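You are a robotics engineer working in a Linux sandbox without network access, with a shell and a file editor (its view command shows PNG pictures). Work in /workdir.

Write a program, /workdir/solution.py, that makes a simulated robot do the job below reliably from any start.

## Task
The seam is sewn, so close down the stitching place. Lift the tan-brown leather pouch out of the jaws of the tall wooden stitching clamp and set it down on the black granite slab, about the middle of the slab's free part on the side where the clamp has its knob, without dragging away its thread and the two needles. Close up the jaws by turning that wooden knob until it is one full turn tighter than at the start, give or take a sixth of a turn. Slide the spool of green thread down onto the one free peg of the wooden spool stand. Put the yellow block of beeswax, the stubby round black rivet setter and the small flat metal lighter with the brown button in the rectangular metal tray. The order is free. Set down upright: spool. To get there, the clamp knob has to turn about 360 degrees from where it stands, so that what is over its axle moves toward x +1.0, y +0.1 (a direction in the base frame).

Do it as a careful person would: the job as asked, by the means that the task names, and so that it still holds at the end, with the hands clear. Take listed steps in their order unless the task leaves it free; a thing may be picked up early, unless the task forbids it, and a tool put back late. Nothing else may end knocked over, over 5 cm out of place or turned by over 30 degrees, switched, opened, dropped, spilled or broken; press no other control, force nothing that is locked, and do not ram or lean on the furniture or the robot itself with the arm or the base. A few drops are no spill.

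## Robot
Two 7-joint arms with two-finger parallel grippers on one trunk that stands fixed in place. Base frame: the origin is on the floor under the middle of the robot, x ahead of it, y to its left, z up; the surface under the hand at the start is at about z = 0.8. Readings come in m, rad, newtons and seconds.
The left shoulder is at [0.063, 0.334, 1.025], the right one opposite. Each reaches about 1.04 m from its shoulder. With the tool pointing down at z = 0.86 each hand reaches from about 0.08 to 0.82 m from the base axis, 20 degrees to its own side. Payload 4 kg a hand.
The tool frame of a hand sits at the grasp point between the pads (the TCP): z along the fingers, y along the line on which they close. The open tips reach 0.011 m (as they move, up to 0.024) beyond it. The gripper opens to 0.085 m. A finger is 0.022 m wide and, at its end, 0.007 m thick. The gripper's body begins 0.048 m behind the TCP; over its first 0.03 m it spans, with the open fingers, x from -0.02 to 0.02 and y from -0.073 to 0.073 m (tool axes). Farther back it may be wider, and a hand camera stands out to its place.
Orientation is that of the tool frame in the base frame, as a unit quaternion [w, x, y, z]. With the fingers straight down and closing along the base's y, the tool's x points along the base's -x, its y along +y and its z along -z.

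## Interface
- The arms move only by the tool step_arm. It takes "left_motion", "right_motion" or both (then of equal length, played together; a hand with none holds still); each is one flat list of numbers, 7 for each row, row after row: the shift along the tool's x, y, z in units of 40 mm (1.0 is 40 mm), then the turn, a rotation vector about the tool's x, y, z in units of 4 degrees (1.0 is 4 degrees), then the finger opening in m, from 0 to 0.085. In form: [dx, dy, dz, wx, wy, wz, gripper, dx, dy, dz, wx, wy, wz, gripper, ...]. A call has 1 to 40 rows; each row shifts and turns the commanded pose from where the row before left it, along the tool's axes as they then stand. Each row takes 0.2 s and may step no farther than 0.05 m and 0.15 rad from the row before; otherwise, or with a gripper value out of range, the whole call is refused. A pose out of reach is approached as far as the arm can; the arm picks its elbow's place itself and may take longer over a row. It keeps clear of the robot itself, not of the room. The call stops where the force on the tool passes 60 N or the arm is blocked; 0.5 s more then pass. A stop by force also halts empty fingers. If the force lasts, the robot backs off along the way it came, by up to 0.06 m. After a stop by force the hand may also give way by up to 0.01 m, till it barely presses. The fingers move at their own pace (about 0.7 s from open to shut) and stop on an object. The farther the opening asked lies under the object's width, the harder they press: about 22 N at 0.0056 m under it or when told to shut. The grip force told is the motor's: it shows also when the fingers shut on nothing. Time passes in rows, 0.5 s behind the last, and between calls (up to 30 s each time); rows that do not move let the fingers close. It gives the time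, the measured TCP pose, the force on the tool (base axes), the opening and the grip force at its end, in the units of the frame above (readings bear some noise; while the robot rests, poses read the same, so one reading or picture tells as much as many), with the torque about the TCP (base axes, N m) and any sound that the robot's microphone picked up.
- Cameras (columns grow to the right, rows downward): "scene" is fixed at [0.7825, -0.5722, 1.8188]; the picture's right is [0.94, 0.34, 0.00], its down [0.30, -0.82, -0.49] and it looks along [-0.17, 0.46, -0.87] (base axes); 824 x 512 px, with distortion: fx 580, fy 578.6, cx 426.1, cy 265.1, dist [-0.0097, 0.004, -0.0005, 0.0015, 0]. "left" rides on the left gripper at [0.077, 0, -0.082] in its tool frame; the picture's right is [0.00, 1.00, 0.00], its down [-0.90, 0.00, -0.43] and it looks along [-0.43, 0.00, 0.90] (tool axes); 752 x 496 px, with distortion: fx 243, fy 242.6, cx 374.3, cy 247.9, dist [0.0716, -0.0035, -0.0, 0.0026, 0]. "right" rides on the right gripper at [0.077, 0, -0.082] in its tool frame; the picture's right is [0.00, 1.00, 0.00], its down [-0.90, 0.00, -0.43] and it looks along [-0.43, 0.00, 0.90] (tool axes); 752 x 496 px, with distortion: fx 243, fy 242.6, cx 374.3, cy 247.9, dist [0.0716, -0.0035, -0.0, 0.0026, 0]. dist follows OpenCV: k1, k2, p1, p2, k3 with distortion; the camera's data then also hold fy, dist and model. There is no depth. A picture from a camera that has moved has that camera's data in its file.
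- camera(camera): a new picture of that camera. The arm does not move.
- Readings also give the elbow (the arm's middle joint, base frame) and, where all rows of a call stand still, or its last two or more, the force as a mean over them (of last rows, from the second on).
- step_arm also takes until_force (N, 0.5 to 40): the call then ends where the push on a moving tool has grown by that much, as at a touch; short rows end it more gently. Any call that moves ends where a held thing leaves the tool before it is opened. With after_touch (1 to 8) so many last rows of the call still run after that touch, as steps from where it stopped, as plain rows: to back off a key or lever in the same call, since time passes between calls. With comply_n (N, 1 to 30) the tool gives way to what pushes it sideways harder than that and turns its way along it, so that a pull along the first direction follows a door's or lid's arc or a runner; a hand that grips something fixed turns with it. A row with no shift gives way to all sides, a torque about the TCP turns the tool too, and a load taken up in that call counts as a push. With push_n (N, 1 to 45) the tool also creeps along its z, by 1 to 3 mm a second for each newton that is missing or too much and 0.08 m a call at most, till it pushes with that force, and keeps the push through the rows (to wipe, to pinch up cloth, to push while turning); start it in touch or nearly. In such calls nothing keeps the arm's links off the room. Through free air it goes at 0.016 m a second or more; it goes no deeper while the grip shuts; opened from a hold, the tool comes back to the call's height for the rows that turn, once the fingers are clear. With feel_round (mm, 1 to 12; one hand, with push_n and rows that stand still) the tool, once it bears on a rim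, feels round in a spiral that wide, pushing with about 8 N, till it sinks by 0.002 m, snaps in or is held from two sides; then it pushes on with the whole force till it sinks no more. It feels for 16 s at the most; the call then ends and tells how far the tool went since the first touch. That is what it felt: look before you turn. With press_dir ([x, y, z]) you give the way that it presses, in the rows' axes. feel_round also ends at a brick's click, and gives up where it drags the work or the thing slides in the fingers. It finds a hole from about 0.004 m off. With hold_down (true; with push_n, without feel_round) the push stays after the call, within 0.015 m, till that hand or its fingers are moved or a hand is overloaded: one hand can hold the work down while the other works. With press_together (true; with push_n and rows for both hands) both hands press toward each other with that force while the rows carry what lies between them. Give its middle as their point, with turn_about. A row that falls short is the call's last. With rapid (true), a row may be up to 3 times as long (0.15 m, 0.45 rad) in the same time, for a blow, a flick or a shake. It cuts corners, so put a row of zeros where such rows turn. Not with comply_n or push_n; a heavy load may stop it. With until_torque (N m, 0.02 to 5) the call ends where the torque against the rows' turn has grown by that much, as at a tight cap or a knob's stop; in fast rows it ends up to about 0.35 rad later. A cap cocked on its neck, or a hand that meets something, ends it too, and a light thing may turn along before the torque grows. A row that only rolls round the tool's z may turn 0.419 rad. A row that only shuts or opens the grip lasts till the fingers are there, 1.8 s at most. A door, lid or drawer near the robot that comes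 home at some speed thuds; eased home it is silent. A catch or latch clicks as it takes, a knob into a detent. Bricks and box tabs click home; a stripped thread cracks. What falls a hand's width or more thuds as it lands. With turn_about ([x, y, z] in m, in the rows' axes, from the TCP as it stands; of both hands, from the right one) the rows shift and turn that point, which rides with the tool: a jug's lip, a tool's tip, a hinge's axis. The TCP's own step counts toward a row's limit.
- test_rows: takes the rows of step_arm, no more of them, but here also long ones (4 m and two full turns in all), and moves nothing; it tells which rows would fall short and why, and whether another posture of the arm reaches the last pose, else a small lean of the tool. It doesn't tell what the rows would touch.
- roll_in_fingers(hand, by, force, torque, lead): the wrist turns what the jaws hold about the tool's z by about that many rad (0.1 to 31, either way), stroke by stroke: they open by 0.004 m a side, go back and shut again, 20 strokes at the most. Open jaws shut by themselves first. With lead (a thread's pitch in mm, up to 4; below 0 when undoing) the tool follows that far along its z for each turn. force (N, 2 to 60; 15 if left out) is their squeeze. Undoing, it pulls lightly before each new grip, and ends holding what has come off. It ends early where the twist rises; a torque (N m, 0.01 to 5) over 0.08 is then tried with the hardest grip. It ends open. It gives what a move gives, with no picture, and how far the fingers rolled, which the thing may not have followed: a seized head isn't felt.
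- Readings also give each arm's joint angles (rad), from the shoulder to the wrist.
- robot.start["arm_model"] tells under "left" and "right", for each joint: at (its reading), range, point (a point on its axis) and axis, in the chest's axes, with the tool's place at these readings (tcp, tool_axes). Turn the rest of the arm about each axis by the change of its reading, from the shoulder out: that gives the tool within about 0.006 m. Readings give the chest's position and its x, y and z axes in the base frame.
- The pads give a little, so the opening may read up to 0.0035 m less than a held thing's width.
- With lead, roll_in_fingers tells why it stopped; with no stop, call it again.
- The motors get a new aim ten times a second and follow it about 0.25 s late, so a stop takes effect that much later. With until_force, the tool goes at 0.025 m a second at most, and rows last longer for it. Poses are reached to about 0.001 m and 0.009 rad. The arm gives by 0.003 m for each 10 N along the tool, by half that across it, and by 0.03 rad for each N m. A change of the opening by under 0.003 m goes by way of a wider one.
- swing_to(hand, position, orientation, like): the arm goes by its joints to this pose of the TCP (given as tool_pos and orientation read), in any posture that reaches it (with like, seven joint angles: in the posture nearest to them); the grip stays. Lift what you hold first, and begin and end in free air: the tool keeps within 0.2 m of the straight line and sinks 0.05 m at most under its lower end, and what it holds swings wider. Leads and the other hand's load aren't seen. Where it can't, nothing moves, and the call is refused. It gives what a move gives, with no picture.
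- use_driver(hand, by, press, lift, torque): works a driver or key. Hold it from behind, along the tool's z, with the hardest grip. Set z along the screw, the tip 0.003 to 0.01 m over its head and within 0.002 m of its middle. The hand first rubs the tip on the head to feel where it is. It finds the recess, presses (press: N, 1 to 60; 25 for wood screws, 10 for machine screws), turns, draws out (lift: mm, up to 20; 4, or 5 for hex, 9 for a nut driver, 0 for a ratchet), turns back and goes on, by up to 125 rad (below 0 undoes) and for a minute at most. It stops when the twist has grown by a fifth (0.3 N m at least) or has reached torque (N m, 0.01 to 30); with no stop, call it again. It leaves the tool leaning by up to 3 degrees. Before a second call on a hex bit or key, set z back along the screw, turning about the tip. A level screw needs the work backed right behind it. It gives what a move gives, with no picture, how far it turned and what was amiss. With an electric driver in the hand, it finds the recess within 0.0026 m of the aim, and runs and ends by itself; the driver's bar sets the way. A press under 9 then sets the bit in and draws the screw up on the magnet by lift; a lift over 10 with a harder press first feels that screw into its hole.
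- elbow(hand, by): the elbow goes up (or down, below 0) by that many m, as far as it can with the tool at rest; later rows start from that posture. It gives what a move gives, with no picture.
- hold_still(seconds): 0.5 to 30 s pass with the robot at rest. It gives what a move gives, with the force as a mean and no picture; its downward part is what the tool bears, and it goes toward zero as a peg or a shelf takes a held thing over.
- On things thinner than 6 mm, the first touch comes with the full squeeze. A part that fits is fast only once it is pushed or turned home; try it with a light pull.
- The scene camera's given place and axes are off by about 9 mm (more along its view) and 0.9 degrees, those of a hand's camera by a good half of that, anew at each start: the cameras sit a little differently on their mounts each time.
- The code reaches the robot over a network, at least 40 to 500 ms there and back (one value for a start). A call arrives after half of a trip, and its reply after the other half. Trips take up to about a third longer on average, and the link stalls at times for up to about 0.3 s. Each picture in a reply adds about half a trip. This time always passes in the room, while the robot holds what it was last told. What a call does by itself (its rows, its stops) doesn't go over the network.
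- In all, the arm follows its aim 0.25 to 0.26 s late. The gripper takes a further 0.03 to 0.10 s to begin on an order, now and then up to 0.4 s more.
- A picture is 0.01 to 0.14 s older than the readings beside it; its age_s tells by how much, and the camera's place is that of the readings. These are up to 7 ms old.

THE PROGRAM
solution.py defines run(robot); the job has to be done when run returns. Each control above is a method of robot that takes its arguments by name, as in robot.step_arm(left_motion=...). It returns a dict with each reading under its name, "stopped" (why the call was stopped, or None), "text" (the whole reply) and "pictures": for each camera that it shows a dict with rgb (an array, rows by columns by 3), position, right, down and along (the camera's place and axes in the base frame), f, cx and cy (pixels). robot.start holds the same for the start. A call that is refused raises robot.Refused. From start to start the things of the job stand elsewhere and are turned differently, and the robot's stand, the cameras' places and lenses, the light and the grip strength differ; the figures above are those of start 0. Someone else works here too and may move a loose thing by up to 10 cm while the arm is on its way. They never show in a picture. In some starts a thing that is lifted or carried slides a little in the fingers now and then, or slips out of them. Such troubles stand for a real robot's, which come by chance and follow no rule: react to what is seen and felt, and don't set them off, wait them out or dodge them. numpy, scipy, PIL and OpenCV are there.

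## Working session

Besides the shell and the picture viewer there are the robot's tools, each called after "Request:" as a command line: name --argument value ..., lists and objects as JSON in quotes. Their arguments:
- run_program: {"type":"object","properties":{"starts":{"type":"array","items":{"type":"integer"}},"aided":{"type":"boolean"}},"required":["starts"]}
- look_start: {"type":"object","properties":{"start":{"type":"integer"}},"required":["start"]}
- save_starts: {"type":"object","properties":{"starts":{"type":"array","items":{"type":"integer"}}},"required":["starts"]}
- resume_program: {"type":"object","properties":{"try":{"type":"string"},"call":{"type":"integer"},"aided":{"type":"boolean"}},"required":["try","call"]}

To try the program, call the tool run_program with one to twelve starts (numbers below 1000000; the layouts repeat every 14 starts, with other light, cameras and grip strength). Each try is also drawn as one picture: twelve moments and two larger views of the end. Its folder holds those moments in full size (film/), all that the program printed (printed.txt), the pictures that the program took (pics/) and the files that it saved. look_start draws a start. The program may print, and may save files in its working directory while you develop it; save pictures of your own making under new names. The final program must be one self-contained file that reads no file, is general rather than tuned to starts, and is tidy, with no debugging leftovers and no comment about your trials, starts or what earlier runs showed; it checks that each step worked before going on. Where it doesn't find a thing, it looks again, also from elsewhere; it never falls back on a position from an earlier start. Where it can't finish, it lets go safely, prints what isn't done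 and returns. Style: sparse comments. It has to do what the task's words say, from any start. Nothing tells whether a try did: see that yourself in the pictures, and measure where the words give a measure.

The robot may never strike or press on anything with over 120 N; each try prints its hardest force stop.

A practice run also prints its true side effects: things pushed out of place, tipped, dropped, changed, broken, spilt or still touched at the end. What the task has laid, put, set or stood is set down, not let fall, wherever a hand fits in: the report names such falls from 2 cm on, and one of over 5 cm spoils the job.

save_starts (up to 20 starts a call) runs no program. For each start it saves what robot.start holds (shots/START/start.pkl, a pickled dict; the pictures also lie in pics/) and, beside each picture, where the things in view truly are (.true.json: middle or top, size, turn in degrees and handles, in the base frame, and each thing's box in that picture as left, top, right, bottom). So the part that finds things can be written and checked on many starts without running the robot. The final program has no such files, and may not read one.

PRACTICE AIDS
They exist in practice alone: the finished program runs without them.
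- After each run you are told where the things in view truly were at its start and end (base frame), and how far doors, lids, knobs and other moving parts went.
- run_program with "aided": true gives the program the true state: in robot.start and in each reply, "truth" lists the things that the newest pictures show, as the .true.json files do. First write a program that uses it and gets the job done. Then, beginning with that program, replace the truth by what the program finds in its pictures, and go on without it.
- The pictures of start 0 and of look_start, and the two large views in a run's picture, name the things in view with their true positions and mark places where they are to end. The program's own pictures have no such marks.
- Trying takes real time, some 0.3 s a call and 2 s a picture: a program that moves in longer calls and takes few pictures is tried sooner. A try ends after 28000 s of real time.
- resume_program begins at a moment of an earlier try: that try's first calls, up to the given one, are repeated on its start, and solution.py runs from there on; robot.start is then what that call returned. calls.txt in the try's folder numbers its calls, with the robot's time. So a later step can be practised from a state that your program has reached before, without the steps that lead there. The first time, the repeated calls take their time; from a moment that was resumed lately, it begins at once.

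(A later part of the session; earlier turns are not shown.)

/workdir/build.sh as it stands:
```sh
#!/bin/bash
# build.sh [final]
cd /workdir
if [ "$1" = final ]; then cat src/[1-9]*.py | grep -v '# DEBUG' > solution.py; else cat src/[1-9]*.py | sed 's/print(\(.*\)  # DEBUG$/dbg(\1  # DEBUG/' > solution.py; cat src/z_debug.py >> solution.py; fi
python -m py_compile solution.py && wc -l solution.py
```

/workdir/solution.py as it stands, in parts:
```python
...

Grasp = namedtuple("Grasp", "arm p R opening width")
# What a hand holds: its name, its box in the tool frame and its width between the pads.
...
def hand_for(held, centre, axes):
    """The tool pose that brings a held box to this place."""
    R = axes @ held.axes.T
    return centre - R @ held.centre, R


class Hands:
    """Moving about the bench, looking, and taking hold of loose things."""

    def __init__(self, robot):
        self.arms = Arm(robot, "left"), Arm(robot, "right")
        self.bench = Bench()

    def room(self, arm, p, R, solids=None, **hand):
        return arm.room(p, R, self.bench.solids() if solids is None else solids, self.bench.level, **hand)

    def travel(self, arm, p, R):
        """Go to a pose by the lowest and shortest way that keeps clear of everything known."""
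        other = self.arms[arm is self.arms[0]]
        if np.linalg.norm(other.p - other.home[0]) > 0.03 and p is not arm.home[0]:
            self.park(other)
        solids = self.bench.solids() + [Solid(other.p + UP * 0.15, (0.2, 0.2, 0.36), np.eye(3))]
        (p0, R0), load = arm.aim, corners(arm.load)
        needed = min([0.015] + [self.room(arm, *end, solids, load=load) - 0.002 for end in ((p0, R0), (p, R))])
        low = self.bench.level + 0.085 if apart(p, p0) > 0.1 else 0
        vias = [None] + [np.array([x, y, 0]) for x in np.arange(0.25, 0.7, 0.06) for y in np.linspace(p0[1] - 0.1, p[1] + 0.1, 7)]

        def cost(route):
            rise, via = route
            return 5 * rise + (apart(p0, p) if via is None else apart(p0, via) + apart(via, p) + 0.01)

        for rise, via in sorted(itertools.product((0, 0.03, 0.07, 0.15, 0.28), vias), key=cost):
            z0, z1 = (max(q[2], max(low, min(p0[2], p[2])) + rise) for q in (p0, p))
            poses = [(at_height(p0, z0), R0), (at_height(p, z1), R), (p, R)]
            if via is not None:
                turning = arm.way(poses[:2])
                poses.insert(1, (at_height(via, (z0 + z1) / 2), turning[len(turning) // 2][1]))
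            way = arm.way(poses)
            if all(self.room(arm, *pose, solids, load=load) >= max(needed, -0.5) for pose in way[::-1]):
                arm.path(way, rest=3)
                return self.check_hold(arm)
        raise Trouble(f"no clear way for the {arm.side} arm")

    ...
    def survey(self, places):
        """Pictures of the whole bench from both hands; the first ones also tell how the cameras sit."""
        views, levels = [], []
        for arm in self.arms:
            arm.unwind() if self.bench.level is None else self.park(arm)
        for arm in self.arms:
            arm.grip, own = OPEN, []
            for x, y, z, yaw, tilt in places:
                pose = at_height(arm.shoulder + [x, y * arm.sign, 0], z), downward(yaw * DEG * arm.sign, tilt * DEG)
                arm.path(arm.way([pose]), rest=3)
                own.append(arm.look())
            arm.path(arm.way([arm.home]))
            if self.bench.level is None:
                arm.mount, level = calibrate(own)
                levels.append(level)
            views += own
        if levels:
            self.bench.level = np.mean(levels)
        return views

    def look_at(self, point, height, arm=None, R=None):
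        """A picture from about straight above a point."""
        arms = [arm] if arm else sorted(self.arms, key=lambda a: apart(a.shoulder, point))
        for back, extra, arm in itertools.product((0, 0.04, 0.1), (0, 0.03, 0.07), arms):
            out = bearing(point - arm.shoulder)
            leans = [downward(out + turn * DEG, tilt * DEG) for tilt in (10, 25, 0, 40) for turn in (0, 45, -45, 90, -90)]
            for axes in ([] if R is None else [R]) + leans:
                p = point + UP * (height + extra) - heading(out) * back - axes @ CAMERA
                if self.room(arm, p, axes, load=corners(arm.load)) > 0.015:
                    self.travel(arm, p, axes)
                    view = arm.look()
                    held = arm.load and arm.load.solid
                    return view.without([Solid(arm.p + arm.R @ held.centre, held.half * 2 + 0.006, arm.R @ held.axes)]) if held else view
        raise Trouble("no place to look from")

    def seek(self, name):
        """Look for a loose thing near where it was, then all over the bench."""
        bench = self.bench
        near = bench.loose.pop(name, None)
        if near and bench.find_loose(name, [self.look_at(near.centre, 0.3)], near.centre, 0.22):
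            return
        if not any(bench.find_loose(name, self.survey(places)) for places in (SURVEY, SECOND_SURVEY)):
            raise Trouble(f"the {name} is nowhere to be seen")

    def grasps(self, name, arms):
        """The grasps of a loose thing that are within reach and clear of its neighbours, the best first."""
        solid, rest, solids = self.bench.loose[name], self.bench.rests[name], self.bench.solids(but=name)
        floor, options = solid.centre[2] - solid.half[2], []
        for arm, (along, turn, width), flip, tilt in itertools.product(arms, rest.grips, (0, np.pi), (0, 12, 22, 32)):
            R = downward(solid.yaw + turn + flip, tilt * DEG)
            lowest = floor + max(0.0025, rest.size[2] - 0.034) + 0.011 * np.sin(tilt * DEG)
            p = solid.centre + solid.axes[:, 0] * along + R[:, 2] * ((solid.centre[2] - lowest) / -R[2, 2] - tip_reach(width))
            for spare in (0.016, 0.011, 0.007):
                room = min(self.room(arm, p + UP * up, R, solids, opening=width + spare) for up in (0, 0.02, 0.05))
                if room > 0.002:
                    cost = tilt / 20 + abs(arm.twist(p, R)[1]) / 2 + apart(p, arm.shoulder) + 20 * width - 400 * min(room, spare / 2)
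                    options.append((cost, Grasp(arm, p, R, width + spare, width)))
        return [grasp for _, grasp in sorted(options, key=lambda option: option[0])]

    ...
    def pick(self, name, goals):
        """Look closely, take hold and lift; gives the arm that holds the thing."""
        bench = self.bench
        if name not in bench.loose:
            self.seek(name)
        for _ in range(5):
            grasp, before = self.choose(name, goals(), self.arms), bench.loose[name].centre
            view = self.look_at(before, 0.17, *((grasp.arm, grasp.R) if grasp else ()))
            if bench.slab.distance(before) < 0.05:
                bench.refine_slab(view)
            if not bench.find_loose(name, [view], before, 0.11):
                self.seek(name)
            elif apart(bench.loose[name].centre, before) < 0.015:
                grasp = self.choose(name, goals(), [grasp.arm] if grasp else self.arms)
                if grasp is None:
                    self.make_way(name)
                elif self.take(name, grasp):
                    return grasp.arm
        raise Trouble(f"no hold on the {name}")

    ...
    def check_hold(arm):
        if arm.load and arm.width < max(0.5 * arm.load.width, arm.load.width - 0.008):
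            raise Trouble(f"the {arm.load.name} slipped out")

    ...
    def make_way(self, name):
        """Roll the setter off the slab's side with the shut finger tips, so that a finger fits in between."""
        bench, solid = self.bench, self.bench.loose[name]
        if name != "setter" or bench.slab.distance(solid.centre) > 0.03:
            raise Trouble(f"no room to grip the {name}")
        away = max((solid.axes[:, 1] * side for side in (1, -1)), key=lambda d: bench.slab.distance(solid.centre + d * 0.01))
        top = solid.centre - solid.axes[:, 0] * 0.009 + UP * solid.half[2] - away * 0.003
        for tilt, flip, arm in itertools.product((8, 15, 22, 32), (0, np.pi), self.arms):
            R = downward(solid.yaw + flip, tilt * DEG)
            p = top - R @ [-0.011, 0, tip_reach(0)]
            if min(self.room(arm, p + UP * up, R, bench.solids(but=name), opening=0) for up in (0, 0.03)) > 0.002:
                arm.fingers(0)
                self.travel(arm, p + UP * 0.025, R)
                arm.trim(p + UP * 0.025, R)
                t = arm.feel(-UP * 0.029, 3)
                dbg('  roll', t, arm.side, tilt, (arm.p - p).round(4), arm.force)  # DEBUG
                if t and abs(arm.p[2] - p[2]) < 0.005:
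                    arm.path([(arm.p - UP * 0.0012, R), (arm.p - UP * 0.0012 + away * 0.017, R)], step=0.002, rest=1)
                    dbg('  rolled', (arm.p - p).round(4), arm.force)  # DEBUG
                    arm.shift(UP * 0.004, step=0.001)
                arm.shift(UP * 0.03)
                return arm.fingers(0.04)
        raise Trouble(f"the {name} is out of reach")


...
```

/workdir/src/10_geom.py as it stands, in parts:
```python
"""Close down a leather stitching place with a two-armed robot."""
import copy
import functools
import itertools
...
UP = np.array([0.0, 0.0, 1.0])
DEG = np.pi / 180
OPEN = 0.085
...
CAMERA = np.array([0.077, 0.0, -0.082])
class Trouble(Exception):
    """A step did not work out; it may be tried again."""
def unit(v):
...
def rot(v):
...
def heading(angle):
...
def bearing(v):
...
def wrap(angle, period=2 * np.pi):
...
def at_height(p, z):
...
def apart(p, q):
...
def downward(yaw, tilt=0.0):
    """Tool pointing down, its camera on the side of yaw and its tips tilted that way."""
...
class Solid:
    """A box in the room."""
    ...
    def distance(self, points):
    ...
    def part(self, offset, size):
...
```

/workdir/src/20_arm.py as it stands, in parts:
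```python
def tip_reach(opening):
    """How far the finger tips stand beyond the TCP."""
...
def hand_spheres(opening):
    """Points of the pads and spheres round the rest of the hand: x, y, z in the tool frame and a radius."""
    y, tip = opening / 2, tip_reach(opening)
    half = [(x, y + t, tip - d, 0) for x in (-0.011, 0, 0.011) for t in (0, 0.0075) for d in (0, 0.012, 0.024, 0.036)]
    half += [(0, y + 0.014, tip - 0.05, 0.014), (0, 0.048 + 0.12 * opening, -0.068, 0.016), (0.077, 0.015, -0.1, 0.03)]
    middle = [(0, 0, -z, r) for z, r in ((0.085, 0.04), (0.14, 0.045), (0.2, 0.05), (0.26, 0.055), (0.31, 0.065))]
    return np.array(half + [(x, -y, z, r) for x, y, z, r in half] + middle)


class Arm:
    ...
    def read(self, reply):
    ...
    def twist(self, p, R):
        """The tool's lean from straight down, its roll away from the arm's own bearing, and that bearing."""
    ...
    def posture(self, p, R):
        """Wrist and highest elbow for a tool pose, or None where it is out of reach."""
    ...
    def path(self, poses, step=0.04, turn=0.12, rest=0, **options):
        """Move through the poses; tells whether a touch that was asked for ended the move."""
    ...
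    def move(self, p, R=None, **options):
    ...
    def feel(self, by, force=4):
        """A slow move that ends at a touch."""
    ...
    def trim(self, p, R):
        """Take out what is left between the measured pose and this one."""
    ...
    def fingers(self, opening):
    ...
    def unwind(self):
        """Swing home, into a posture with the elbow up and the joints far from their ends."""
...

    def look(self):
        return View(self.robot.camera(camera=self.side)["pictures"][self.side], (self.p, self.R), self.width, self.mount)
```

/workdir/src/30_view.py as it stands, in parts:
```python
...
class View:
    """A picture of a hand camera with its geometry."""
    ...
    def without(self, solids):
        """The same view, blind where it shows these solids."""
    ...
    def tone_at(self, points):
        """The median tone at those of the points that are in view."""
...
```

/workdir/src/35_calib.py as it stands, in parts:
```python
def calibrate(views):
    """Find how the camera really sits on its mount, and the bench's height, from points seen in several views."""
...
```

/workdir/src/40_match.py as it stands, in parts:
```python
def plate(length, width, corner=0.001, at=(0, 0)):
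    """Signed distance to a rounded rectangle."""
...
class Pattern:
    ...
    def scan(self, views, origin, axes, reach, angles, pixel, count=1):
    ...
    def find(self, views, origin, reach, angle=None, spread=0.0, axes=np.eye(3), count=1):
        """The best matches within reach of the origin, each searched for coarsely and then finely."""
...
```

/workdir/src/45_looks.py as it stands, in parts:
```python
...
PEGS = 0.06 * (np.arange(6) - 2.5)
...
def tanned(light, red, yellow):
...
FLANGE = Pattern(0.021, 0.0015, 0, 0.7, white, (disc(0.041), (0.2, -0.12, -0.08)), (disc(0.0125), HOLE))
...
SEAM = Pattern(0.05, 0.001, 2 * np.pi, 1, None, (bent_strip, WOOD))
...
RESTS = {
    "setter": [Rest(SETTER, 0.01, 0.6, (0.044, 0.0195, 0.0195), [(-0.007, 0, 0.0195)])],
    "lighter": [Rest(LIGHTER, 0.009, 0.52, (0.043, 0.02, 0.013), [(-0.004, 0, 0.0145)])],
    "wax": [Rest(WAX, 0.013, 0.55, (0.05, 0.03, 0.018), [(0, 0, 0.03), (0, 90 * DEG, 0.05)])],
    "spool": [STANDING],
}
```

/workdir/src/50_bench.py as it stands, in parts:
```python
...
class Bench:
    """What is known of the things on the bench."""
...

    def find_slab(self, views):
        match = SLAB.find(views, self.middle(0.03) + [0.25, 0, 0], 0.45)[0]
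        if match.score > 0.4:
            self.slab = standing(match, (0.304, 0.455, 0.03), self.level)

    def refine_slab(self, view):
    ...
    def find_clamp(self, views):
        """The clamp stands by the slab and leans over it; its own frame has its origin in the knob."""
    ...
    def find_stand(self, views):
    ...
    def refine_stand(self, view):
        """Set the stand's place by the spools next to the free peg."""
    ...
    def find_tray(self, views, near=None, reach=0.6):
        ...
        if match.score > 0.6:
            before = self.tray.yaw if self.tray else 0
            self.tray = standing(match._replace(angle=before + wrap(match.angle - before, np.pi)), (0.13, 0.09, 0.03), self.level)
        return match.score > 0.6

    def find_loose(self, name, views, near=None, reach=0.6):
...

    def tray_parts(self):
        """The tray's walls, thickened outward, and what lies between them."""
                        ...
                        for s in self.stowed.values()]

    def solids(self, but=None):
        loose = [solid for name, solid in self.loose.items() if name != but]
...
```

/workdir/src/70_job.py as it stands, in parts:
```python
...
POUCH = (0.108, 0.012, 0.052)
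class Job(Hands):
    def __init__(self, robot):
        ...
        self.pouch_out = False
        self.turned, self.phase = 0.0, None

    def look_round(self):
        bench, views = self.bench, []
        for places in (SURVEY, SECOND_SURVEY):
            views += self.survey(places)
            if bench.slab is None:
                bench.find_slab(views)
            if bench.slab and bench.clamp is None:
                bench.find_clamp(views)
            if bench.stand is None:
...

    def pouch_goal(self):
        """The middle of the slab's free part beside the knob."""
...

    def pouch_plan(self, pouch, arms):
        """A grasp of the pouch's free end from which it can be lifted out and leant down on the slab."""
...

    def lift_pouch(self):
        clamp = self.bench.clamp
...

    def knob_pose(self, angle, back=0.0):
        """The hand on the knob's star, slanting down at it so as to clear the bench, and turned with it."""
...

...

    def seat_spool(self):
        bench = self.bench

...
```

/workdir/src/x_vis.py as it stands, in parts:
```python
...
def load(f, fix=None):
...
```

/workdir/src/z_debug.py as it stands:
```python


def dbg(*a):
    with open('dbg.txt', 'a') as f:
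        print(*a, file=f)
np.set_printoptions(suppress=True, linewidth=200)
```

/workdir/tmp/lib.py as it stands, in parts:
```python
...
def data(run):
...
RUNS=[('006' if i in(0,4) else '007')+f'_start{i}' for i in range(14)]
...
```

View /workdir/tmp/a.png

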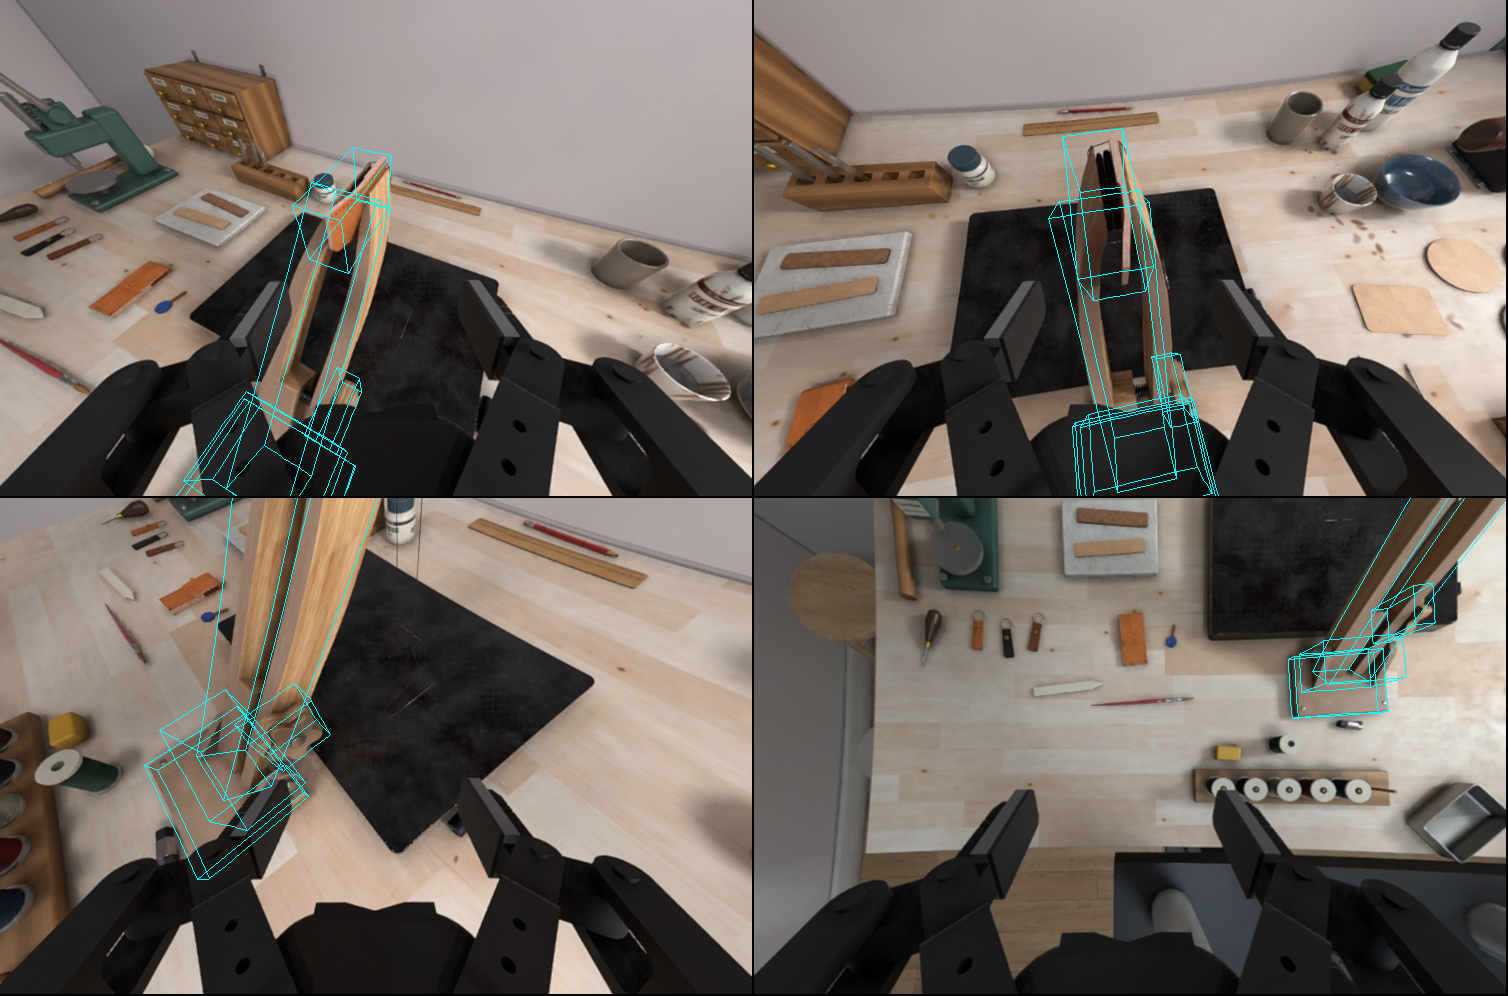

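```bash
cd /workdir && python - <<'E'
import re
def sub(f,a,b):
    s=open(f).read(); assert s.count(a)==1,(f,a,s.count(a)); open(f,'w').write(s.replace(a,b))
sub('src/10_geom.py','import copy\n','import contextlib\nimport copy\n')
sub('src/20_arm.py','''    half += [(0, y + 0.014, tip - 0.05, 0.014),''','''    half += [(x, y + 0.013, tip - d, 0) for x in (-0.0075, 0, 0.0075) for d in (0.005, 0.016, 0.028)]
    half += [(0, y + 0.014, tip - 0.05, 0.014),''')
sub('src/20_arm.py','''    def look(self):
        return View(self.robot.camera(camera=self.side)["pictures"][self.side], (self.p, self.R), self.width, self.mount)
''','''    def look(self):
        view = View(self.robot.camera(camera=self.side)["pictures"][self.side], (self.p, self.R), self.width, self.mount)
        if self.load is None:
            return view
        held = self.load.solid
        return view.without([Solid(self.p + self.R @ held.centre, held.half * 2 + 0.006, self.R @ held.axes)])
''')
sub('src/50_bench.py','''            before = self.tray.yaw if self.tray else 0
''','''            before = self.tray.yaw if self.tray else bearing(match.p - [0.06, -0.33, 0]) - np.pi / 2
''')
s=open('src/50_bench.py').read()
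a=s.index('    def tray_parts'); b=s.index('    def solids')
s=s[:a]+'''    def room_in_tray(self, points):
        """How far points, given in the tray's frame, are from its walls and from what lies in it."""
        room = np.where(points[..., 2] < 0.018, -plate(0.124, 0.084, 0.007)(points[..., 0], points[..., 1]), 1)
        return functools.reduce(np.minimum, (solid.distance(points) for solid in self.stowed.values()), room)

'''+s[b:]
a=s.index('    def find_slab')
s=s[:a]+'''    def fill_in(self, views):
        """Find whatever is not known yet."""
        if self.slab is None:
            self.find_slab(views)
        if self.slab and self.clamp is None:
            self.find_clamp(views)
        if self.stand is None:
            self.find_stand(views)
        if self.tray is None:
            self.find_tray(views)

'''+s[a:]
open('src/50_bench.py','w').write(s)
E
cat > src/60_hands.py <<'E'
# Ahead of the shoulder, outward of it, height, yaw outward and tilt.
SURVEY = [(0.32, 0.10, 1.22, 0, 28), (0.28, 0.02, 1.14, 50, 3), (0.42, -0.08, 1.13, -10, 52), (0.32, -0.22, 1.15, -75, 10),
          (0.38, -0.26, 1.24, -10, 30)]
SECOND_SURVEY = [(0.42, 0.02, 1.2, 20, 35), (0.22, -0.1, 1.16, -20, 15), (0.34, 0.12, 1.16, 40, 30), (0.42, -0.2, 1.2, -35, 40)]

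Grasp = namedtuple("Grasp", "arm p R opening width")
# What a hand holds: its name, its box in the tool frame, its width between the pads and a pose in which to put it down safely.
Load = namedtuple("Load", "name solid width haven")


def corners(solid):
    return solid.centre + np.array(list(itertools.product((-1, 0, 1), repeat=3))) * solid.half @ solid.axes.T


def in_hand(solid, p, R):
    return Solid((solid.centre - p) @ R, solid.half * 2, R.T @ solid.axes)


def hand_for(held, centre, axes):
    """The tool pose that brings a held box to this place."""
    R = axes @ held.axes.T
    return centre - R @ held.centre, R


class Hands:
    """Moving about the bench, looking, and taking hold of loose things."""

    def __init__(self, robot):
        self.arms = Arm(robot, "left"), Arm(robot, "right")
        self.bench = Bench()

    def room(self, arm, p, R, solids=None, **hand):
        return arm.room(p, R, self.bench.solids() if solids is None else solids, self.bench.level, **hand)

    def travel(self, arm, p, R):
        """Go to a pose by the lowest and shortest way that keeps clear of everything known."""
        other = self.arms[arm is self.arms[0]]
        if np.linalg.norm(other.p - other.home[0]) > 0.03 and p is not arm.home[0]:
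            self.park(other)
        solids = self.bench.solids() + [Solid(other.p + UP * 0.15, (0.2, 0.2, 0.36), np.eye(3))]
        (p0, R0), load = arm.aim, corners(arm.load.solid) if arm.load else None
        needed = min([0.015] + [self.room(arm, *end, solids, load=load) - 0.002 for end in ((p0, R0), (p, R))])
        low = self.bench.level + 0.085 if apart(p, p0) > 0.1 else 0
        nearest = min(p0[0], p[0]) if arm.load else 0.25
        vias = [None] + [np.array([x, y, 0]) for x in np.arange(nearest, 0.8, 0.06) for y in np.linspace(p0[1], p[1], 7)]

        def cost(route):
            rise, via = route
            return 5 * rise + (apart(p0, p) if via is None else apart(p0, via) + apart(via, p) + 0.01)

        for rise, via in sorted(itertools.product((0, 0.03, 0.07, 0.15, 0.28), vias), key=cost):
            z0, z1 = (max(q[2], max(low, min(p0[2], p[2])) + rise) for q in (p0, p))
            poses = [(at_height(p0, z0), R0), (at_height(p, z1), R), (p, R)]
            if via is not None:
                turning = arm.way(poses[:2])
                poses.insert(1, (at_height(via, (z0 + z1) / 2), turning[len(turning) // 2][1]))
            way = arm.way(poses)
            if all(self.room(arm, *pose, solids, load=load) >= max(needed, -0.5) for pose in way[::-1]):
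                arm.path(way, rest=3)
                return self.check_hold(arm)
        raise Trouble(f"no clear way for the {arm.side} arm")

    def park(self, arm):
        if np.linalg.norm(arm.p - arm.home[0]) > 0.02:
            try:
                self.travel(arm, *arm.home)
            except Trouble:
                arm.shift(unit(at_height(arm.shoulder - arm.p, 0)) * 0.08 + UP * 0.1)
        arm.unwind()

    def survey(self, places):
        """Pictures of the whole bench from both hands; the first ones also tell how the cameras sit."""
        views, levels = [], []
        for arm in self.arms:
            if self.bench.level is None:
                arm.unwind()
            else:
                self.park(arm)
        for arm in self.arms:
            arm.grip, own = OPEN, []
            for x, y, z, yaw, tilt in places:
                pose = at_height(arm.shoulder + [x, y * arm.sign, 0], z), downward(yaw * DEG * arm.sign, tilt * DEG)
                arm.path(arm.way([pose]), rest=3)
                own.append(arm.look())
            arm.path(arm.way([arm.home]))
            if self.bench.level is None:
                arm.mount, level = calibrate(own)
                levels.append(level)
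            views += own
        if levels:
            self.bench.level = np.mean(levels)
        return views

    def locate(self, *wanted):
        """Survey the bench, from further places if need be, until these parts of it are known; gives the pictures."""
        views = []
        for places in (SURVEY, SECOND_SURVEY, None):
            missing = [name for name in wanted if getattr(self.bench, name) is None]
            if not missing:
                return views
            if places is None:
                raise Trouble(f"the {missing[0]} is nowhere to be seen")
            views += self.survey(places)
            self.bench.fill_in(views)

    def look_at(self, point, height, arm=None, R=None):
        """A picture from about straight above a point."""
        arms = [arm] if arm else sorted(self.arms, key=lambda a: apart(a.shoulder, point))
        for back, extra, arm in itertools.product((0, 0.04, 0.1), (0, 0.03, 0.07), arms):
            out = bearing(point - arm.shoulder)
            leans = [downward(out + turn * DEG, tilt * DEG) for tilt in (10, 25, 0, 40) for turn in (0, 45, -45, 90, -90)]
            for axes in ([] if R is None else [R]) + leans:
                p = point + UP * (height + extra) - heading(out) * back - axes @ CAMERA
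                if self.room(arm, p, axes) > 0.015:
                    self.travel(arm, p, axes)
                    return arm.look()
        raise Trouble("no place to look from")

    def seek(self, name):
        """Look for a loose thing near where it was, then all over the bench."""
        bench = self.bench
        near = bench.loose.pop(name, None)
        if near and bench.find_loose(name, [self.look_at(near.centre, 0.3)], near.centre, 0.22):
            return
        if not any(bench.find_loose(name, self.survey(places)) for places in (SURVEY, SECOND_SURVEY)):
            raise Trouble(f"the {name} is nowhere to be seen")

    def grasps(self, name, arms):
        """The grasps of a loose thing that are within reach and clear of its neighbours, the best first."""
        solid, rest, solids = self.bench.loose[name], self.bench.rests[name], self.bench.solids(but=name)
        floor, options = solid.centre[2] - solid.half[2], []
        for arm, (along, turn, width), flip, tilt in itertools.product(arms, rest.grips, (0, np.pi), (0, 12, 22, 32)):
            R = downward(solid.yaw + turn + flip, tilt * DEG)
            lowest = floor + max(0.0025, rest.size[2] - 0.034) + 0.011 * np.sin(tilt * DEG)
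            p = solid.centre + solid.axes[:, 0] * along + R[:, 2] * ((solid.centre[2] - lowest) / -R[2, 2] - tip_reach(width))
            for spare in (0.016, 0.011, 0.007):
                room = min(self.room(arm, p + UP * up, R, solids, opening=width + spare) for up in (0, 0.02, 0.05))
                if room > 0.002:
                    cost = tilt / 20 + abs(arm.twist(p, R)[1]) / 2 + apart(p, arm.shoulder) + 100 * width - 400 * min(room, spare / 2)
                    options.append((cost, Grasp(arm, p, R, width + spare, width)))
        return [grasp for _, grasp in sorted(options, key=lambda option: option[0])]

    def choose(self, name, place, arms):
        """The best grasp for which place(arm, held box, width) knows a pose to put the thing down in."""
        solid = self.bench.loose[name]
        return next((g for g in self.grasps(name, arms) if place(g.arm, in_hand(solid, g.p, g.R), g.width)), None)

    def pick(self, name, place):
        """Look closely, take hold and lift; gives the arm that holds the thing."""
        bench = self.bench
        if name not in bench.loose:
            self.seek(name)
        for _ in range(6):
            grasp, before = self.choose(name, place, self.arms), bench.loose[name].centre
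            view = self.look_at(before, 0.17, *((grasp.arm, grasp.R) if grasp else ()))
            if bench.slab.distance(before) < 0.05:
                bench.refine_slab(view)
            if not bench.find_loose(name, [view], before, 0.11):
                self.seek(name)
            elif apart(bench.loose[name].centre, before) < 0.015:
                for other, solid in list(bench.loose.items()):
                    if other != name and apart(solid.centre, before) < 0.16:
                        bench.find_loose(other, [view], solid.centre, 0.11)
                grasp = grasp and self.choose(name, place, [grasp.arm]) or self.choose(name, place, self.arms)
                if grasp is None:
                    self.make_way(name)
                elif self.take(name, grasp):
                    return grasp.arm
        raise Trouble(f"no hold on the {name}")

    def take(self, name, grasp):
        bench, arm = self.bench, grasp.arm
        solid, rest = bench.loose[name], bench.rests[name]
        over = min(rest.size[2], 0.034) + 0.012
        print('  take', name, arm.side, grasp.p.round(4), np.round(arm.twist(grasp.p, grasp.R)[0] / DEG), round(arm.twist(grasp.p, grasp.R)[1] / DEG), grasp.opening)  # DEBUG
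        arm.fingers(grasp.opening)
        self.travel(arm, grasp.p + UP * over, grasp.R)
        arm.trim(grasp.p + UP * over, grasp.R)
        top = at_height(solid.centre, solid.centre[2] - solid.half[2] + rest.plane)
        match = rest.pattern.find([arm.look().without([bench.slab])], top, 0.012, solid.yaw, 0.2)[0]
        print('  again', round(match.score, 2), (match.p - top).round(4), round((match.angle - solid.yaw) / DEG))  # DEBUG
        if match.score < 0.5 * rest.least or apart(match.p, top) > 0.008:
            return False
        touched = arm.feel(-UP * over)
        if not touched or arm.p[2] < grasp.p[2] + 0.004:
            if touched:
                arm.shift(UP * 0.002)
            arm.fingers(0)
            print('  grip', touched, (arm.p - grasp.p).round(4), arm.width, arm.force)  # DEBUG
            if -0.007 < arm.width - grasp.width < 0.004:
                arm.load = Load(name, in_hand(bench.loose.pop(name), grasp.p, grasp.R), arm.width, (grasp.p, grasp.R))
                arm.shift(UP * 0.04, step=0.012)
                self.check_hold(arm)
                return True
            arm.fingers(grasp.opening)
        arm.shift(UP * over, step=0.01)
        return False

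    @staticmethod
    def holds(arm):
        return arm.width > max(0.5 * arm.load.width, arm.load.width - 0.008)

    def check_hold(self, arm):
        if arm.load and not self.holds(arm):
            raise Trouble(f"the {arm.load.name} slipped out")

    def lower(self, arm, p, R, over, shifts, slack):
        """Feel the load down to a pose; where it meets something too early, try a little beside. Gives the height that is left."""
        arm.move(p + UP * over, R, rest=2)
        arm.trim(p + UP * over, R)
        start, tried = arm.aim[0], []

        def probe(shift):
            if tried:
                arm.shift(UP * 0.004, step=0.004)
            arm.move(at_height(start + shift, arm.aim[0][2]), step=0.004)
            touched = arm.feel(-UP * (arm.p[2] - p[2] + 0.007), 3)
            print('  down', touched, (arm.p - p).round(4), arm.width, arm.force)  # DEBUG
            self.check_hold(arm)
            tried.append(arm.p[2] - p[2] if touched else -1)
            return tried[-1]

        for shift in [np.zeros(3)] + shifts:
            if probe(shift) < slack:
                return tried[-1]
        return tried[-1]

    def release(self, arm, spare, rise):
        arm.fingers(arm.width + spare)
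        arm.load = None
        arm.shift(UP * rise, step=0.01)

    def make_way(self, name):
        """Roll the setter off the slab's side with the shut finger tips, so that a finger fits in between."""
        bench, solid = self.bench, self.bench.loose[name]
        if name != "setter" or bench.slab.distance(solid.centre) > 0.035:
            raise Trouble(f"no room to grip the {name}")
        away = max((solid.axes[:, 1] * side for side in (1, -1)), key=lambda d: bench.slab.distance(solid.centre + d * 0.01))
        top = solid.centre - solid.axes[:, 0] * 0.009 + UP * solid.half[2] - away * 0.003
        for tilt, flip, arm in itertools.product((8, 15, 22, 32), (0, np.pi), self.arms):
            R = downward(solid.yaw + flip, tilt * DEG)
            p = top - R @ [-0.011, 0, tip_reach(0)]
            if min(self.room(arm, p + UP * up, R, bench.solids(but=name), opening=0) for up in (0, 0.03)) > 0.002:
                arm.fingers(0)
                self.travel(arm, p + UP * 0.025, R)
                arm.trim(p + UP * 0.025, R)
                if arm.feel(-UP * 0.029, 3) and abs(arm.p[2] - p[2]) < 0.005:
                    print('  roll', arm.side, tilt, (arm.p - p).round(4), arm.force)  # DEBUG
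                    arm.path([(arm.p - UP * 0.0012, R), (arm.p - UP * 0.0012 + away * 0.017, R)], step=0.002, rest=1)
                    print('  rolled', (arm.p - p).round(4), arm.force)  # DEBUG
                    arm.shift(UP * 0.004, step=0.001)
                arm.shift(UP * 0.03)
                return arm.fingers(0.04)
        raise Trouble(f"the {name} is out of reach")


E
cat > tmp/t1.py <<'E'
exec(open('tmp/lib.py').read())
for r in RUNS:
    d,V=data(r); T=d['T']; print(r[4:],*[f"{k} {v[0][:2].round(2)} {v[1]/DEG:.0f}" for k,v in T.items() if k!='pouch'], d['peg'][:2].round(2))
E
python tmp/t1.py
```

```text
start0 knob [ 0.76 -0.05] 0 spool [0.54 0.35] 22 block [0.65 0.22] -83 setter [ 0.86 -0.21] -85 tray [ 0.55 -0.38] -88 lighter [ 0.64 -0.24] 100 [ 0.45 -0.05]
start1 knob [0.71 0.1 ] 0 spool [0.52 0.28] 69 block [0.65 0.36] 131 setter [ 0.8  -0.06] -85 tray [ 0.42 -0.28] 166 lighter [ 0.36 -0.1 ] 60 [0.4 0.1]
start2 knob [0.61 0.  ] 0 spool [0.38 0.11] -72 block [0.44 0.23] 173 setter [ 0.7  -0.16] -85 tray [ 0.25 -0.29] 63 lighter [ 0.32 -0.06] 97 [0.3 0. ]
start3 knob [ 0.66 -0.05] 0 spool [0.44 0.11] -169 block [0.42 0.22] -94 setter [ 0.76 -0.21] -85 tray [ 0.29 -0.2 ] -48 lighter [ 0.48 -0.03] 169 [ 0.35 -0.05]
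start4 knob [0.61 0.3 ] 0 spool [0.32 0.69] -21 block [0.42 0.64] -143 setter [0.7  0.14] -85 tray [ 0.24 -0.06] 5 lighter [0.38 0.29] 104 [0.3 0.3]
start5 knob [0.61 0.2 ] 0 spool [0.39 0.31] -106 block [0.43 0.48] -19 setter [0.7  0.04] -85 tray [ 0.36 -0.22] -120 lighter [ 0.34 -0.1 ] -34 [0.3 0.2]
start6 knob [0.66 0.25] 0 spool [0.45 0.67] -31 block [0.59 0.55] 12 setter [0.76 0.09] -85 tray [ 0.33 -0.06] -57 lighter [ 0.46 -0.14] -76 [0.35 0.25]
start7 knob [0.66 0.25] 0 spool [0.45 0.27] 176 block [0.59 0.6 ] 67 setter [0.76 0.09] -85 tray [ 0.31 -0.11] 117 lighter [0.46 0.17] -44 [0.35 0.25]
start8 knob [0.61 0.2 ] 0 spool [0.22 0.44] 132 block [0.57 0.52] 65 setter [0.7  0.04] -85 tray [ 0.34 -0.08] -52 lighter [ 0.62 -0.04] 36 [0.3 0.2]
start9 knob [0.66 0.15] 0 spool [0.38 0.58] -46 block [0.45 0.21] 136 setter [ 0.76 -0.01] -85 tray [0.48 0.  ] 141 lighter [ 0.28 -0.07] -174 [0.35 0.15]
start10 knob [0.66 0.2 ] 0 spool [0.46 0.64] 61 block [0.55 0.4 ] 174 setter [0.76 0.04] -85 tray [ 0.39 -0.14] 75 lighter [0.37 0.05] -155 [0.35 0.2 ]
start11 knob [0.61 0.3 ] 0 spool [0.39 0.45] -119 block [0.71 0.66] -11 setter [0.7  0.14] -85 tray [0.25 0.16] -132 lighter [0.53 0.13] 72 [0.3 0.3]
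start12 knob [0.61 0.  ] 0 spool [0.42 0.08] -83 block [0.38 0.14] -166 setter [ 0.7  -0.16] -85 tray [ 0.29 -0.3 ] -83 lighter [ 0.52 -0.1 ] 150 [0.3 0. ]
start13 knob [0.66 0.15] 0 spool [0.39 0.56] 177 block [0.54 0.33] -144 setter [ 0.76 -0.01] -85 tray [ 0.36 -0.14] 118 lighter [ 0.49 -0.06] 12 [0.35 0.15]
```

```bash
cd /workdir && python - <<'E'
s=open('src/70_job.py').read()
a=s.index('    def look_round'); b=s.index('    def pouch_goal')
s=s[:a]+'''    def look_round(self):
        views = self.locate("slab", "clamp")
        for name in RESTS:
            self.bench.find_loose(name, views)
        bench = self.bench  # DEBUG
        print('level', bench.level, 'knob', bench.clamp.centre.round(4), round(bench.clamp.yaw / DEG, 1), 'peg', bench.stand and bench.peg(bench.free_peg).round(4), 'tray', bench.tray and bench.tray.centre.round(4))  # DEBUG

'''+s[b:]
s=s.replace("self.turned, self.phase = 0.0, None","self.turned, self.stroke, self.phase = 0.0, 0.0, None")
a=s.index('    def lift_pouch'); b=s.index('    def knob_pose')
s=s[:a]+'''    def see_pouch(self, arm, pouch, p, R):
        """Look at the pouch's face and along its upper edge; tells whether it is in the jaws, and corrects its place."""
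        across = pouch.axes[:, 1]
        self.travel(arm, p - R[:, 2] * 0.07 - across * 0.06, rot(UP * 28 * DEG) @ R)
        views = [arm.look()]
        face = views[0].tone_at([pouch.centre + pouch.axes @ [x, -0.003, z] for x in (-0.04, -0.03) for z in (0, 0.01)])
        print('  face', face.round(2))  # DEBUG
        if not tanned(*face):
            return False
        arm.move(p - R[:, 2] * 0.06, R, rest=3)
        bend = pouch.centre + pouch.axes @ [-0.015, -0.0045, 0.026]
        match = SEAM.scan(views + [arm.look()], bend, np.eye(3), 0.006, [pouch.yaw], 0.0005)[0]
        print('  seam', round(match.score, 2), ((match.p - bend) @ pouch.axes).round(4))  # DEBUG
        if match.score > 0.85:
            pouch.centre += across * ((match.p - bend) @ across)
        return True

    def lift_pouch(self):
        clamp = self.bench.clamp
        ahead, across = clamp.axes[:, 0], clamp.axes[:, 1]
        pouch = clamp.part((0.1473, 0.0345, 0.18), POUCH)
        arm, p, R, _ = self.pouch_plan(pouch, sorted(self.arms, key=lambda a: apart(a.shoulder, clamp.centre - across * 0.1)))
        arm.fingers(0.04)
        if not self.see_pouch(arm, pouch, p, R):
            raise Trouble("the pouch is not seen in the jaws")
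        arm, p, R, down = self.pouch_plan(pouch, [arm])
        arm.fingers(0.028)
        arm.move(p - R[:, 2] * 0.045, R, rest=2)
        arm.trim(p - R[:, 2] * 0.045, R)
        if arm.feel(R[:, 2] * 0.045):
            arm.shift(-R[:, 2] * 0.04, step=0.01)
            raise Trouble("the fingers met something on their way to the pouch")
        arm.fingers(0.012)
        arm.fingers(0)
        print('  pouch grip', arm.width, arm.force)  # DEBUG
        if not 0.0015 < arm.width < 0.009:
            arm.fingers(0.028)
            arm.shift(-R[:, 2] * 0.05, step=0.01)
            raise Trouble("no hold on the pouch")
        arm.load = Load("pouch", in_hand(pouch, p, R), arm.width, (p, R))
        if arm.feel(UP * 0.06, 15):
            raise Trouble("the pouch sticks in the jaws")
        self.check_hold(arm)
        arm.load = arm.load._replace(haven=down)
        self.pouch_out = True
        arm.shift(ahead * 0.02, step=0.01)
        arm.shift(-across * 0.1, step=0.012)
        self.check_hold(arm)
        arm.path(arm.way([(down[0] + UP * 0.04, down[1])]), step=0.015, turn=0.08, rest=2)
        self.check_hold(arm)
        t = arm.feel(-UP * 0.05, 3)
        print('  pouch down', t, (arm.p - down[0]).round(4), arm.width)  # DEBUG
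        arm.fingers(0.016)
        arm.load = None
        arm.shift(-ahead * 0.02 - across * 0.03, step=0.004)
        arm.shift(UP * 0.08 - across * 0.02)
        arm.fingers(OPEN)
        self.look_at(self.pouch_goal(), 0.2)
        self.park(arm)

'''+s[b:]
a=s.index('    def seat_spool')
s=s[:a]+'''    def peg_pose(self, arm, held, width):
        """The spool on the free peg, with the fingers clear of its neighbours and the camera toward them."""
        bench, solids = self.bench, self.bench.solids(but="spool")
        peg = bench.peg(bench.free_peg)
        row = unit(bench.peg(len(PEGS) - 1 - bench.free_peg) - peg)
        poses = [hand_for(held, peg + UP * 0.0235, rot(UP * turn * DEG)) for turn in range(0, 360, 10)]
        poses = [(p, R) for p, R in poses if R[:, 0] @ row > 0.5 and arm.posture(p + UP * 0.07, R)]
        rooms = [self.room(arm, p, R, solids, opening=width + 0.01) for p, R in poses]
        return max((pose for pose, room in zip(poses, rooms) if room > 0.004), key=lambda pose: -abs(arm.twist(*pose)[1]), default=None)

    def seat_spool(self):
        self.locate("stand")
        bench = self.bench
        if bench.free_peg is None:
            return
        arm = self.pick("spool", self.peg_pose)
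        p, R = self.peg_pose(arm, arm.load.solid, arm.width) or arm.load.haven
        self.travel(arm, p + UP * 0.068, R)
        before = bench.stand.centre.copy()
        if not bench.refine_stand(arm.look()):
            bench.stand = None
            raise Trouble("the spool stand is not where it was")
        print('  stand', (bench.stand.centre - before).round(4), bench.peg(bench.free_peg).round(4), round(arm.twist(p, R)[1] / DEG))  # DEBUG
        x, y = unit(at_height(R[:, 0], 0)), R[:, 1]
        beside = [0.004 * (x * i + y * j) for i, j in ((1, 0), (-1, 0), (0, 1), (0, -1), (2, 0), (-2, 0), (3, 0), (-3, 0))]
        if not -0.006 < self.lower(arm, p + bench.stand.centre - before, R, 0.06, beside, 0.02) < 0.02:
            arm.shift(UP * (p[2] + 0.068 - arm.p[2]), step=0.01)
            raise Trouble("the spool does not go onto the peg")
        self.release(arm, 0.01, 0.07)
        top = bench.peg(bench.free_peg) + UP * 0.047
        match = FLANGE.find([arm.look()], top, 0.008)[0]
        print('  seated', round(match.score, 2), (match.p - top).round(4))  # DEBUG
        if match.score < 0.4 or apart(match.p, top) > 0.006:
            bench.stand = None
            raise Trouble("the spool is not seen on its peg")
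        bench.free_peg = None

    def tray_pose(self, arm, held, width):
        """A place in the tray with room for the fingers; the first things go into the corners of one long side."""
        bench, tray = self.bench, self.bench.tray
        spheres = hand_spheres(round(width + 0.004, 3))
        points = np.r_[spheres[spheres[:, 3] == 0, :3], corners(held)]
        spots = np.array(list(itertools.product(np.arange(-22, 23) * 0.002, np.arange(-14, 15) * 0.002, [held.half[2] - 0.011])))
        pull, options = ((1, 1, 0), (-1, 1, 0), (0, 0, 0))[len(bench.stowed)], []
        for turn in (0, 90, 180, 270):
            p, R = hand_for(held, np.zeros(3), rot(UP * turn * DEG))
            room = bench.room_in_tray(spots[:, None] + p + points @ R.T).min(1)
            worth = 20 * np.minimum(room, 0.0035 if any(pull) else 0.008) + spots @ pull + 0.02 * abs(R[0, 1])
            best = worth.argmax()
            pose = tray.centre + tray.axes @ (spots[best] + p), tray.axes @ R
            solids = [solid for solid in bench.solids() if solid is not tray]
            if all(self.room(arm, pose[0] + UP * up, pose[1], solids, opening=width + 0.006) > 0.003 for up in (0, 0.06)):
                options.append((worth[best] - 0.002 * abs(arm.twist(*pose)[1]), room[best], pose))
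        _, room, pose = max(options, key=lambda option: option[0], default=(0, -1, None))
        self.dbg_room = room  # DEBUG
        return pose if room > 0 else None

    def stow(self, name):
        self.locate("tray")
        bench = self.bench
        arm = self.pick(name, self.tray_pose)
        held, seen = arm.load.solid, None
        for _ in range(4):
            pose = self.tray_pose(arm, held, arm.load.width)
            if pose is None:
                raise Trouble(f"no place for the {name} in the tray")
            p, R = pose
            if seen is not None and np.linalg.norm(seen - corners(bench.tray), axis=1).max() < 0.01:
                break
            self.travel(arm, p + UP * 0.06, R)
            seen = corners(bench.tray)
            if not bench.find_tray([arm.look()], bench.tray.centre, 0.12):
                bench.tray = None
                raise Trouble("the tray is not where it was")
        print('  spot', ((p + R @ held.centre - bench.tray.centre) @ bench.tray.axes).round(3), round(self.dbg_room, 4), round(wrap(bearing(R[:, 0]) - bench.tray.yaw) / DEG), 'tray', bench.tray.centre.round(4), round(bench.tray.yaw / DEG, 1))  # DEBUG
        self.travel(arm, p + UP * 0.05, R)
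        x = unit(at_height(R[:, 0], 0))
        x *= np.sign(x @ (bench.tray.centre - p - R @ held.centre))
        if not -0.006 < self.lower(arm, p, R, 0.04, [x * 0.004, x * 0.009, x * 0.015], 0.008) < 0.016:
            arm.shift(UP * 0.025)
            raise Trouble(f"the {name} does not go down into the tray")
        laid = Solid(at_height(arm.p, p[2]) + R @ held.centre, held.half * 2, R @ held.axes)
        self.release(arm, 0.006, 0.07)
        bench.stowed[name] = in_hand(laid, bench.tray.centre, bench.tray.axes)
        view = self.look_at(bench.tray.centre, 0.19, arm, R)
        ok = bench.find_tray([view], bench.tray.centre, 0.02)  # DEBUG
        for n in bench.stowed:  # DEBUG
            m = RESTS[n][0].pattern.find([view], bench.tray.centre + UP * (RESTS[n][0].plane - 0.011), 0.06, count=2)  # DEBUG
            print('  in tray', ok, bench.tray.centre.round(4), n, [(round(k.score, 2), ((k.p - bench.tray.centre) @ bench.tray.axes)[:2].round(3).tolist()) for k in m])  # DEBUG

    def recover(self):
        """Put down what a hand still holds, and note where to look for it."""
        for arm in self.arms:
            if arm.load is None:
                continue
            if self.holds(arm):
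                with contextlib.suppress(Trouble, self.robot.Refused):
                    p, R = arm.load.haven
                    if np.linalg.norm(arm.p - p) > 0.07:
                        self.travel(arm, p + UP * 0.05, R)
                    else:
                        arm.move(at_height(p, arm.p[2]), R)
            if self.holds(arm):
                with contextlib.suppress(Trouble, self.robot.Refused):
                    arm.feel(-UP * (arm.p[2] - self.bench.level - 0.015), 3)
            if arm.load.name in RESTS:
                self.bench.loose[arm.load.name] = Solid(at_height(arm.p, self.bench.level + 0.01), arm.load.solid.half * 2, np.eye(3))
            with contextlib.suppress(Trouble, self.robot.Refused):
                self.release(arm, 0.008, 0.06)
            arm.load = None
            arm.look()  # DEBUG


def run(robot):
    job = Job(robot)
    steps = {
        "lay the pouch on the slab": job.lift_pouch,
        "turn the knob": job.turn_knob,
        "put the spool on its peg": job.seat_spool,
        "put the wax in the tray": lambda: job.stow("wax"),
        "put the lighter in the tray": lambda: job.stow("lighter"),
        "put the setter in the tray": lambda: job.stow("setter"),
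    }
    job.look_round()
    for label, step in steps.items():
        for _ in range(2):
            try:
                print('##', label)  # DEBUG
                step()
                break
            except (Trouble, robot.Refused) as trouble:
                print(f"{label}: {trouble}")
                print('!!', trouble)  # DEBUG
                job.recover()
    for arm in job.arms:
        job.park(arm)
'''
open('src/70_job.py','w').write(s)
s=open('src/60_hands.py').read()
s=s.replace('''        self.arms = Arm(robot, "left"), Arm(robot, "right")
''','''        self.robot = robot
        self.arms = Arm(robot, "left"), Arm(robot, "right")
''')
open('src/60_hands.py','w').write(s)
E
./build.sh; ls shots | head -3; cat > tmp/t2.py <<'E'
exec(open('tmp/lib.py').read())
import builtins
real=builtins.print
def print(*a): pass
class Fake:
    class Refused(Exception): pass
    def __init__(s,n): s.start=pickle.load(open(f'/workdir/shots/{n}/start.pkl','rb'))
def world(n):
    r=RUNS[n]; cf=f'/workdir/tmp/bench_{n}.pkl'
    job=Job(Fake(n))
    if os.path.exists(cf): job.bench=pickle.load(open(cf,'rb'))
    else:
        d,V=data(r); b=job.bench; b.level=d['level']; b.fill_in(d['survey'])
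        for k in RESTS: b.find_loose(k,d['survey'])
        b.rests={}; pickle.dump(b,open(cf,'wb'))
    job.bench.rests={k:RESTS[k][0] for k in RESTS}
    return job
if __name__=='__main__':
  for n in range(14):
    job=world(n); b=job.bench; out=[]
    s=b.loose['setter']; s.centre-=s.axes[:,1]*0.018*np.sign(s.axes[1,1])
    for name in ('spool','wax','lighter','setter'):
        t=time.time(); place=job.peg_pose if name=='spool' else job.tray_pose
        g=job.choose(name,place,job.arms)
        if g is None: out.append(f'{name} NONE({len(job.grasps(name,job.arms))})'); continue
        held=in_hand(b.loose.pop(name),g.p,g.R); p,R=place(g.arm,held,g.width)
        o=f"{name} {g.arm.side[0]} w{g.width*1000:.0f} t{np.linalg.norm(g.arm.twist(g.p,g.R)[0])/DEG:.0f} tw{g.arm.twist(p,R)[1]/DEG:.0f}"
        if name!='spool':
            b.stowed[name]=in_hand(Solid(p+R@held.centre,held.half*2,R@held.axes),b.tray.centre,b.tray.axes)
            o+=f" {(b.stowed[name].centre[:2]*1000).round().astype(int).tolist()} y{b.stowed[name].yaw/DEG:.0f} r{job.dbg_room*1000:.1f}"
        out.append(o+f" {time.time()-t:.0f}s")
    real(n,' | '.join(out),flush=True)
E
python tmp/t2.py
```

```text
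1218 solution.py
0
1
10
0 spool l w41 t0 tw85 1s | wax r w30 t32 tw15 [28, 12] y90 r4.0 0s | lighter r w14 t0 tw3 [-36, 16] y-90 r3.5 0s | setter r w20 t22 tw8 [-14, -14] y90 r2.3 0s
1 spool l w41 t0 tw75 1s | wax l w30 t12 tw-51 [28, 12] y-90 r4.0 0s | lighter l w14 t0 tw-43 [-36, 16] y90 r3.5 0s | setter r w20 t22 tw90 [-14, -14] y90 r2.3 0s
2 spool l w41 t0 tw94 1s | wax l w30 t0 tw47 [28, 12] y90 r4.0 0s | lighter NONE(0) | setter r w20 t0 tw-44 [-32, 16] y90 r4.0 0s
3 spool l w41 t0 tw93 3s | wax l w50 t0 tw-74 [18, 22] y0 r4.0 0s | lighter NONE(0) | setter r w20 t0 tw4 [-32, 2] y90 r4.5 0s
4 spool l w41 t0 tw49 1s | wax l w30 t0 tw-23 [28, 12] y-90 r4.0 0s | lighter l w14 t0 tw-15 [-36, 16] y90 r3.5 0s | setter l w20 t0 tw-107 [-20, -16] y180 r0.8 1s
5 spool l w41 t0 tw69 1s | wax l w30 t0 tw33 [28, 12] y90 r4.0 0s | lighter r w14 t0 tw-53 [-36, 16] y90 r3.5 0s | setter r w20 t12 tw-67 [-12, -16] y90 r2.7 0s
6 spool l w41 t0 tw62 1s | wax l w30 t0 tw87 [28, 12] y90 r4.0 0s | lighter r w14 t0 tw-17 [-36, 16] y90 r3.5 0s | setter l w20 t12 tw99 [-12, -16] y90 r2.7 1s
7 spool l w41 t0 tw62 1s | wax l w30 t0 tw87 [28, 12] y90 r4.0 0s | lighter r w14 t0 tw-20 [-36, 16] y90 r3.5 0s | setter l w20 t12 tw98 [-12, -16] y90 r2.7 0s
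8 spool l w41 t0 tw69 1s | wax l w30 t0 tw-87 [28, 12] y-90 r4.0 0s | lighter l w14 t0 tw-87 [-36, 16] y90 r3.5 0s | setter r w20 t12 tw-8 [-12, -16] y90 r2.7 0s
9 spool l w41 t0 tw78 1s | wax l w30 t0 tw89 [28, 12] y90 r4.0 0s | lighter l w14 t0 tw89 [-36, 16] y90 r3.5 0s | setter r w20 t12 tw13 [-12, -16] y90 r2.7 0s
10 spool l w41 t0 tw65 1s | wax l w30 t0 tw42 [28, 12] y90 r4.0 0s | lighter l w14 t0 tw37 [-36, 16] y90 r3.5 0s | setter l w20 t12 tw46 [-12, -16] y90 r2.7 0s
11 spool l w41 t0 tw54 1s | wax l w30 t12 tw-8 [28, 12] y-90 r4.0 0s | lighter l w14 t0 tw8 [-36, 16] y90 r3.5 0s | setter l w20 t0 tw-87 [-20, -16] y180 r0.7 0s
12 spool l w41 t0 tw94 1s | wax r w30 t0 tw3 [28, 12] y90 r4.0 0s | lighter l w14 t0 tw75 [-36, 16] y90 r3.5 0s | setter r w20 t0 tw-7 [-12, -16] y90 r2.5 0s
13 spool l w41 t0 tw73 1s | wax l w30 t0 tw85 [28, 12] y90 r4.0 0s | lighter l w14 t0 tw83 [-36, 16] y-90 r3.5 0s | setter r w20 t12 tw-9 [-12, -16] y90 r2.7 0s
```

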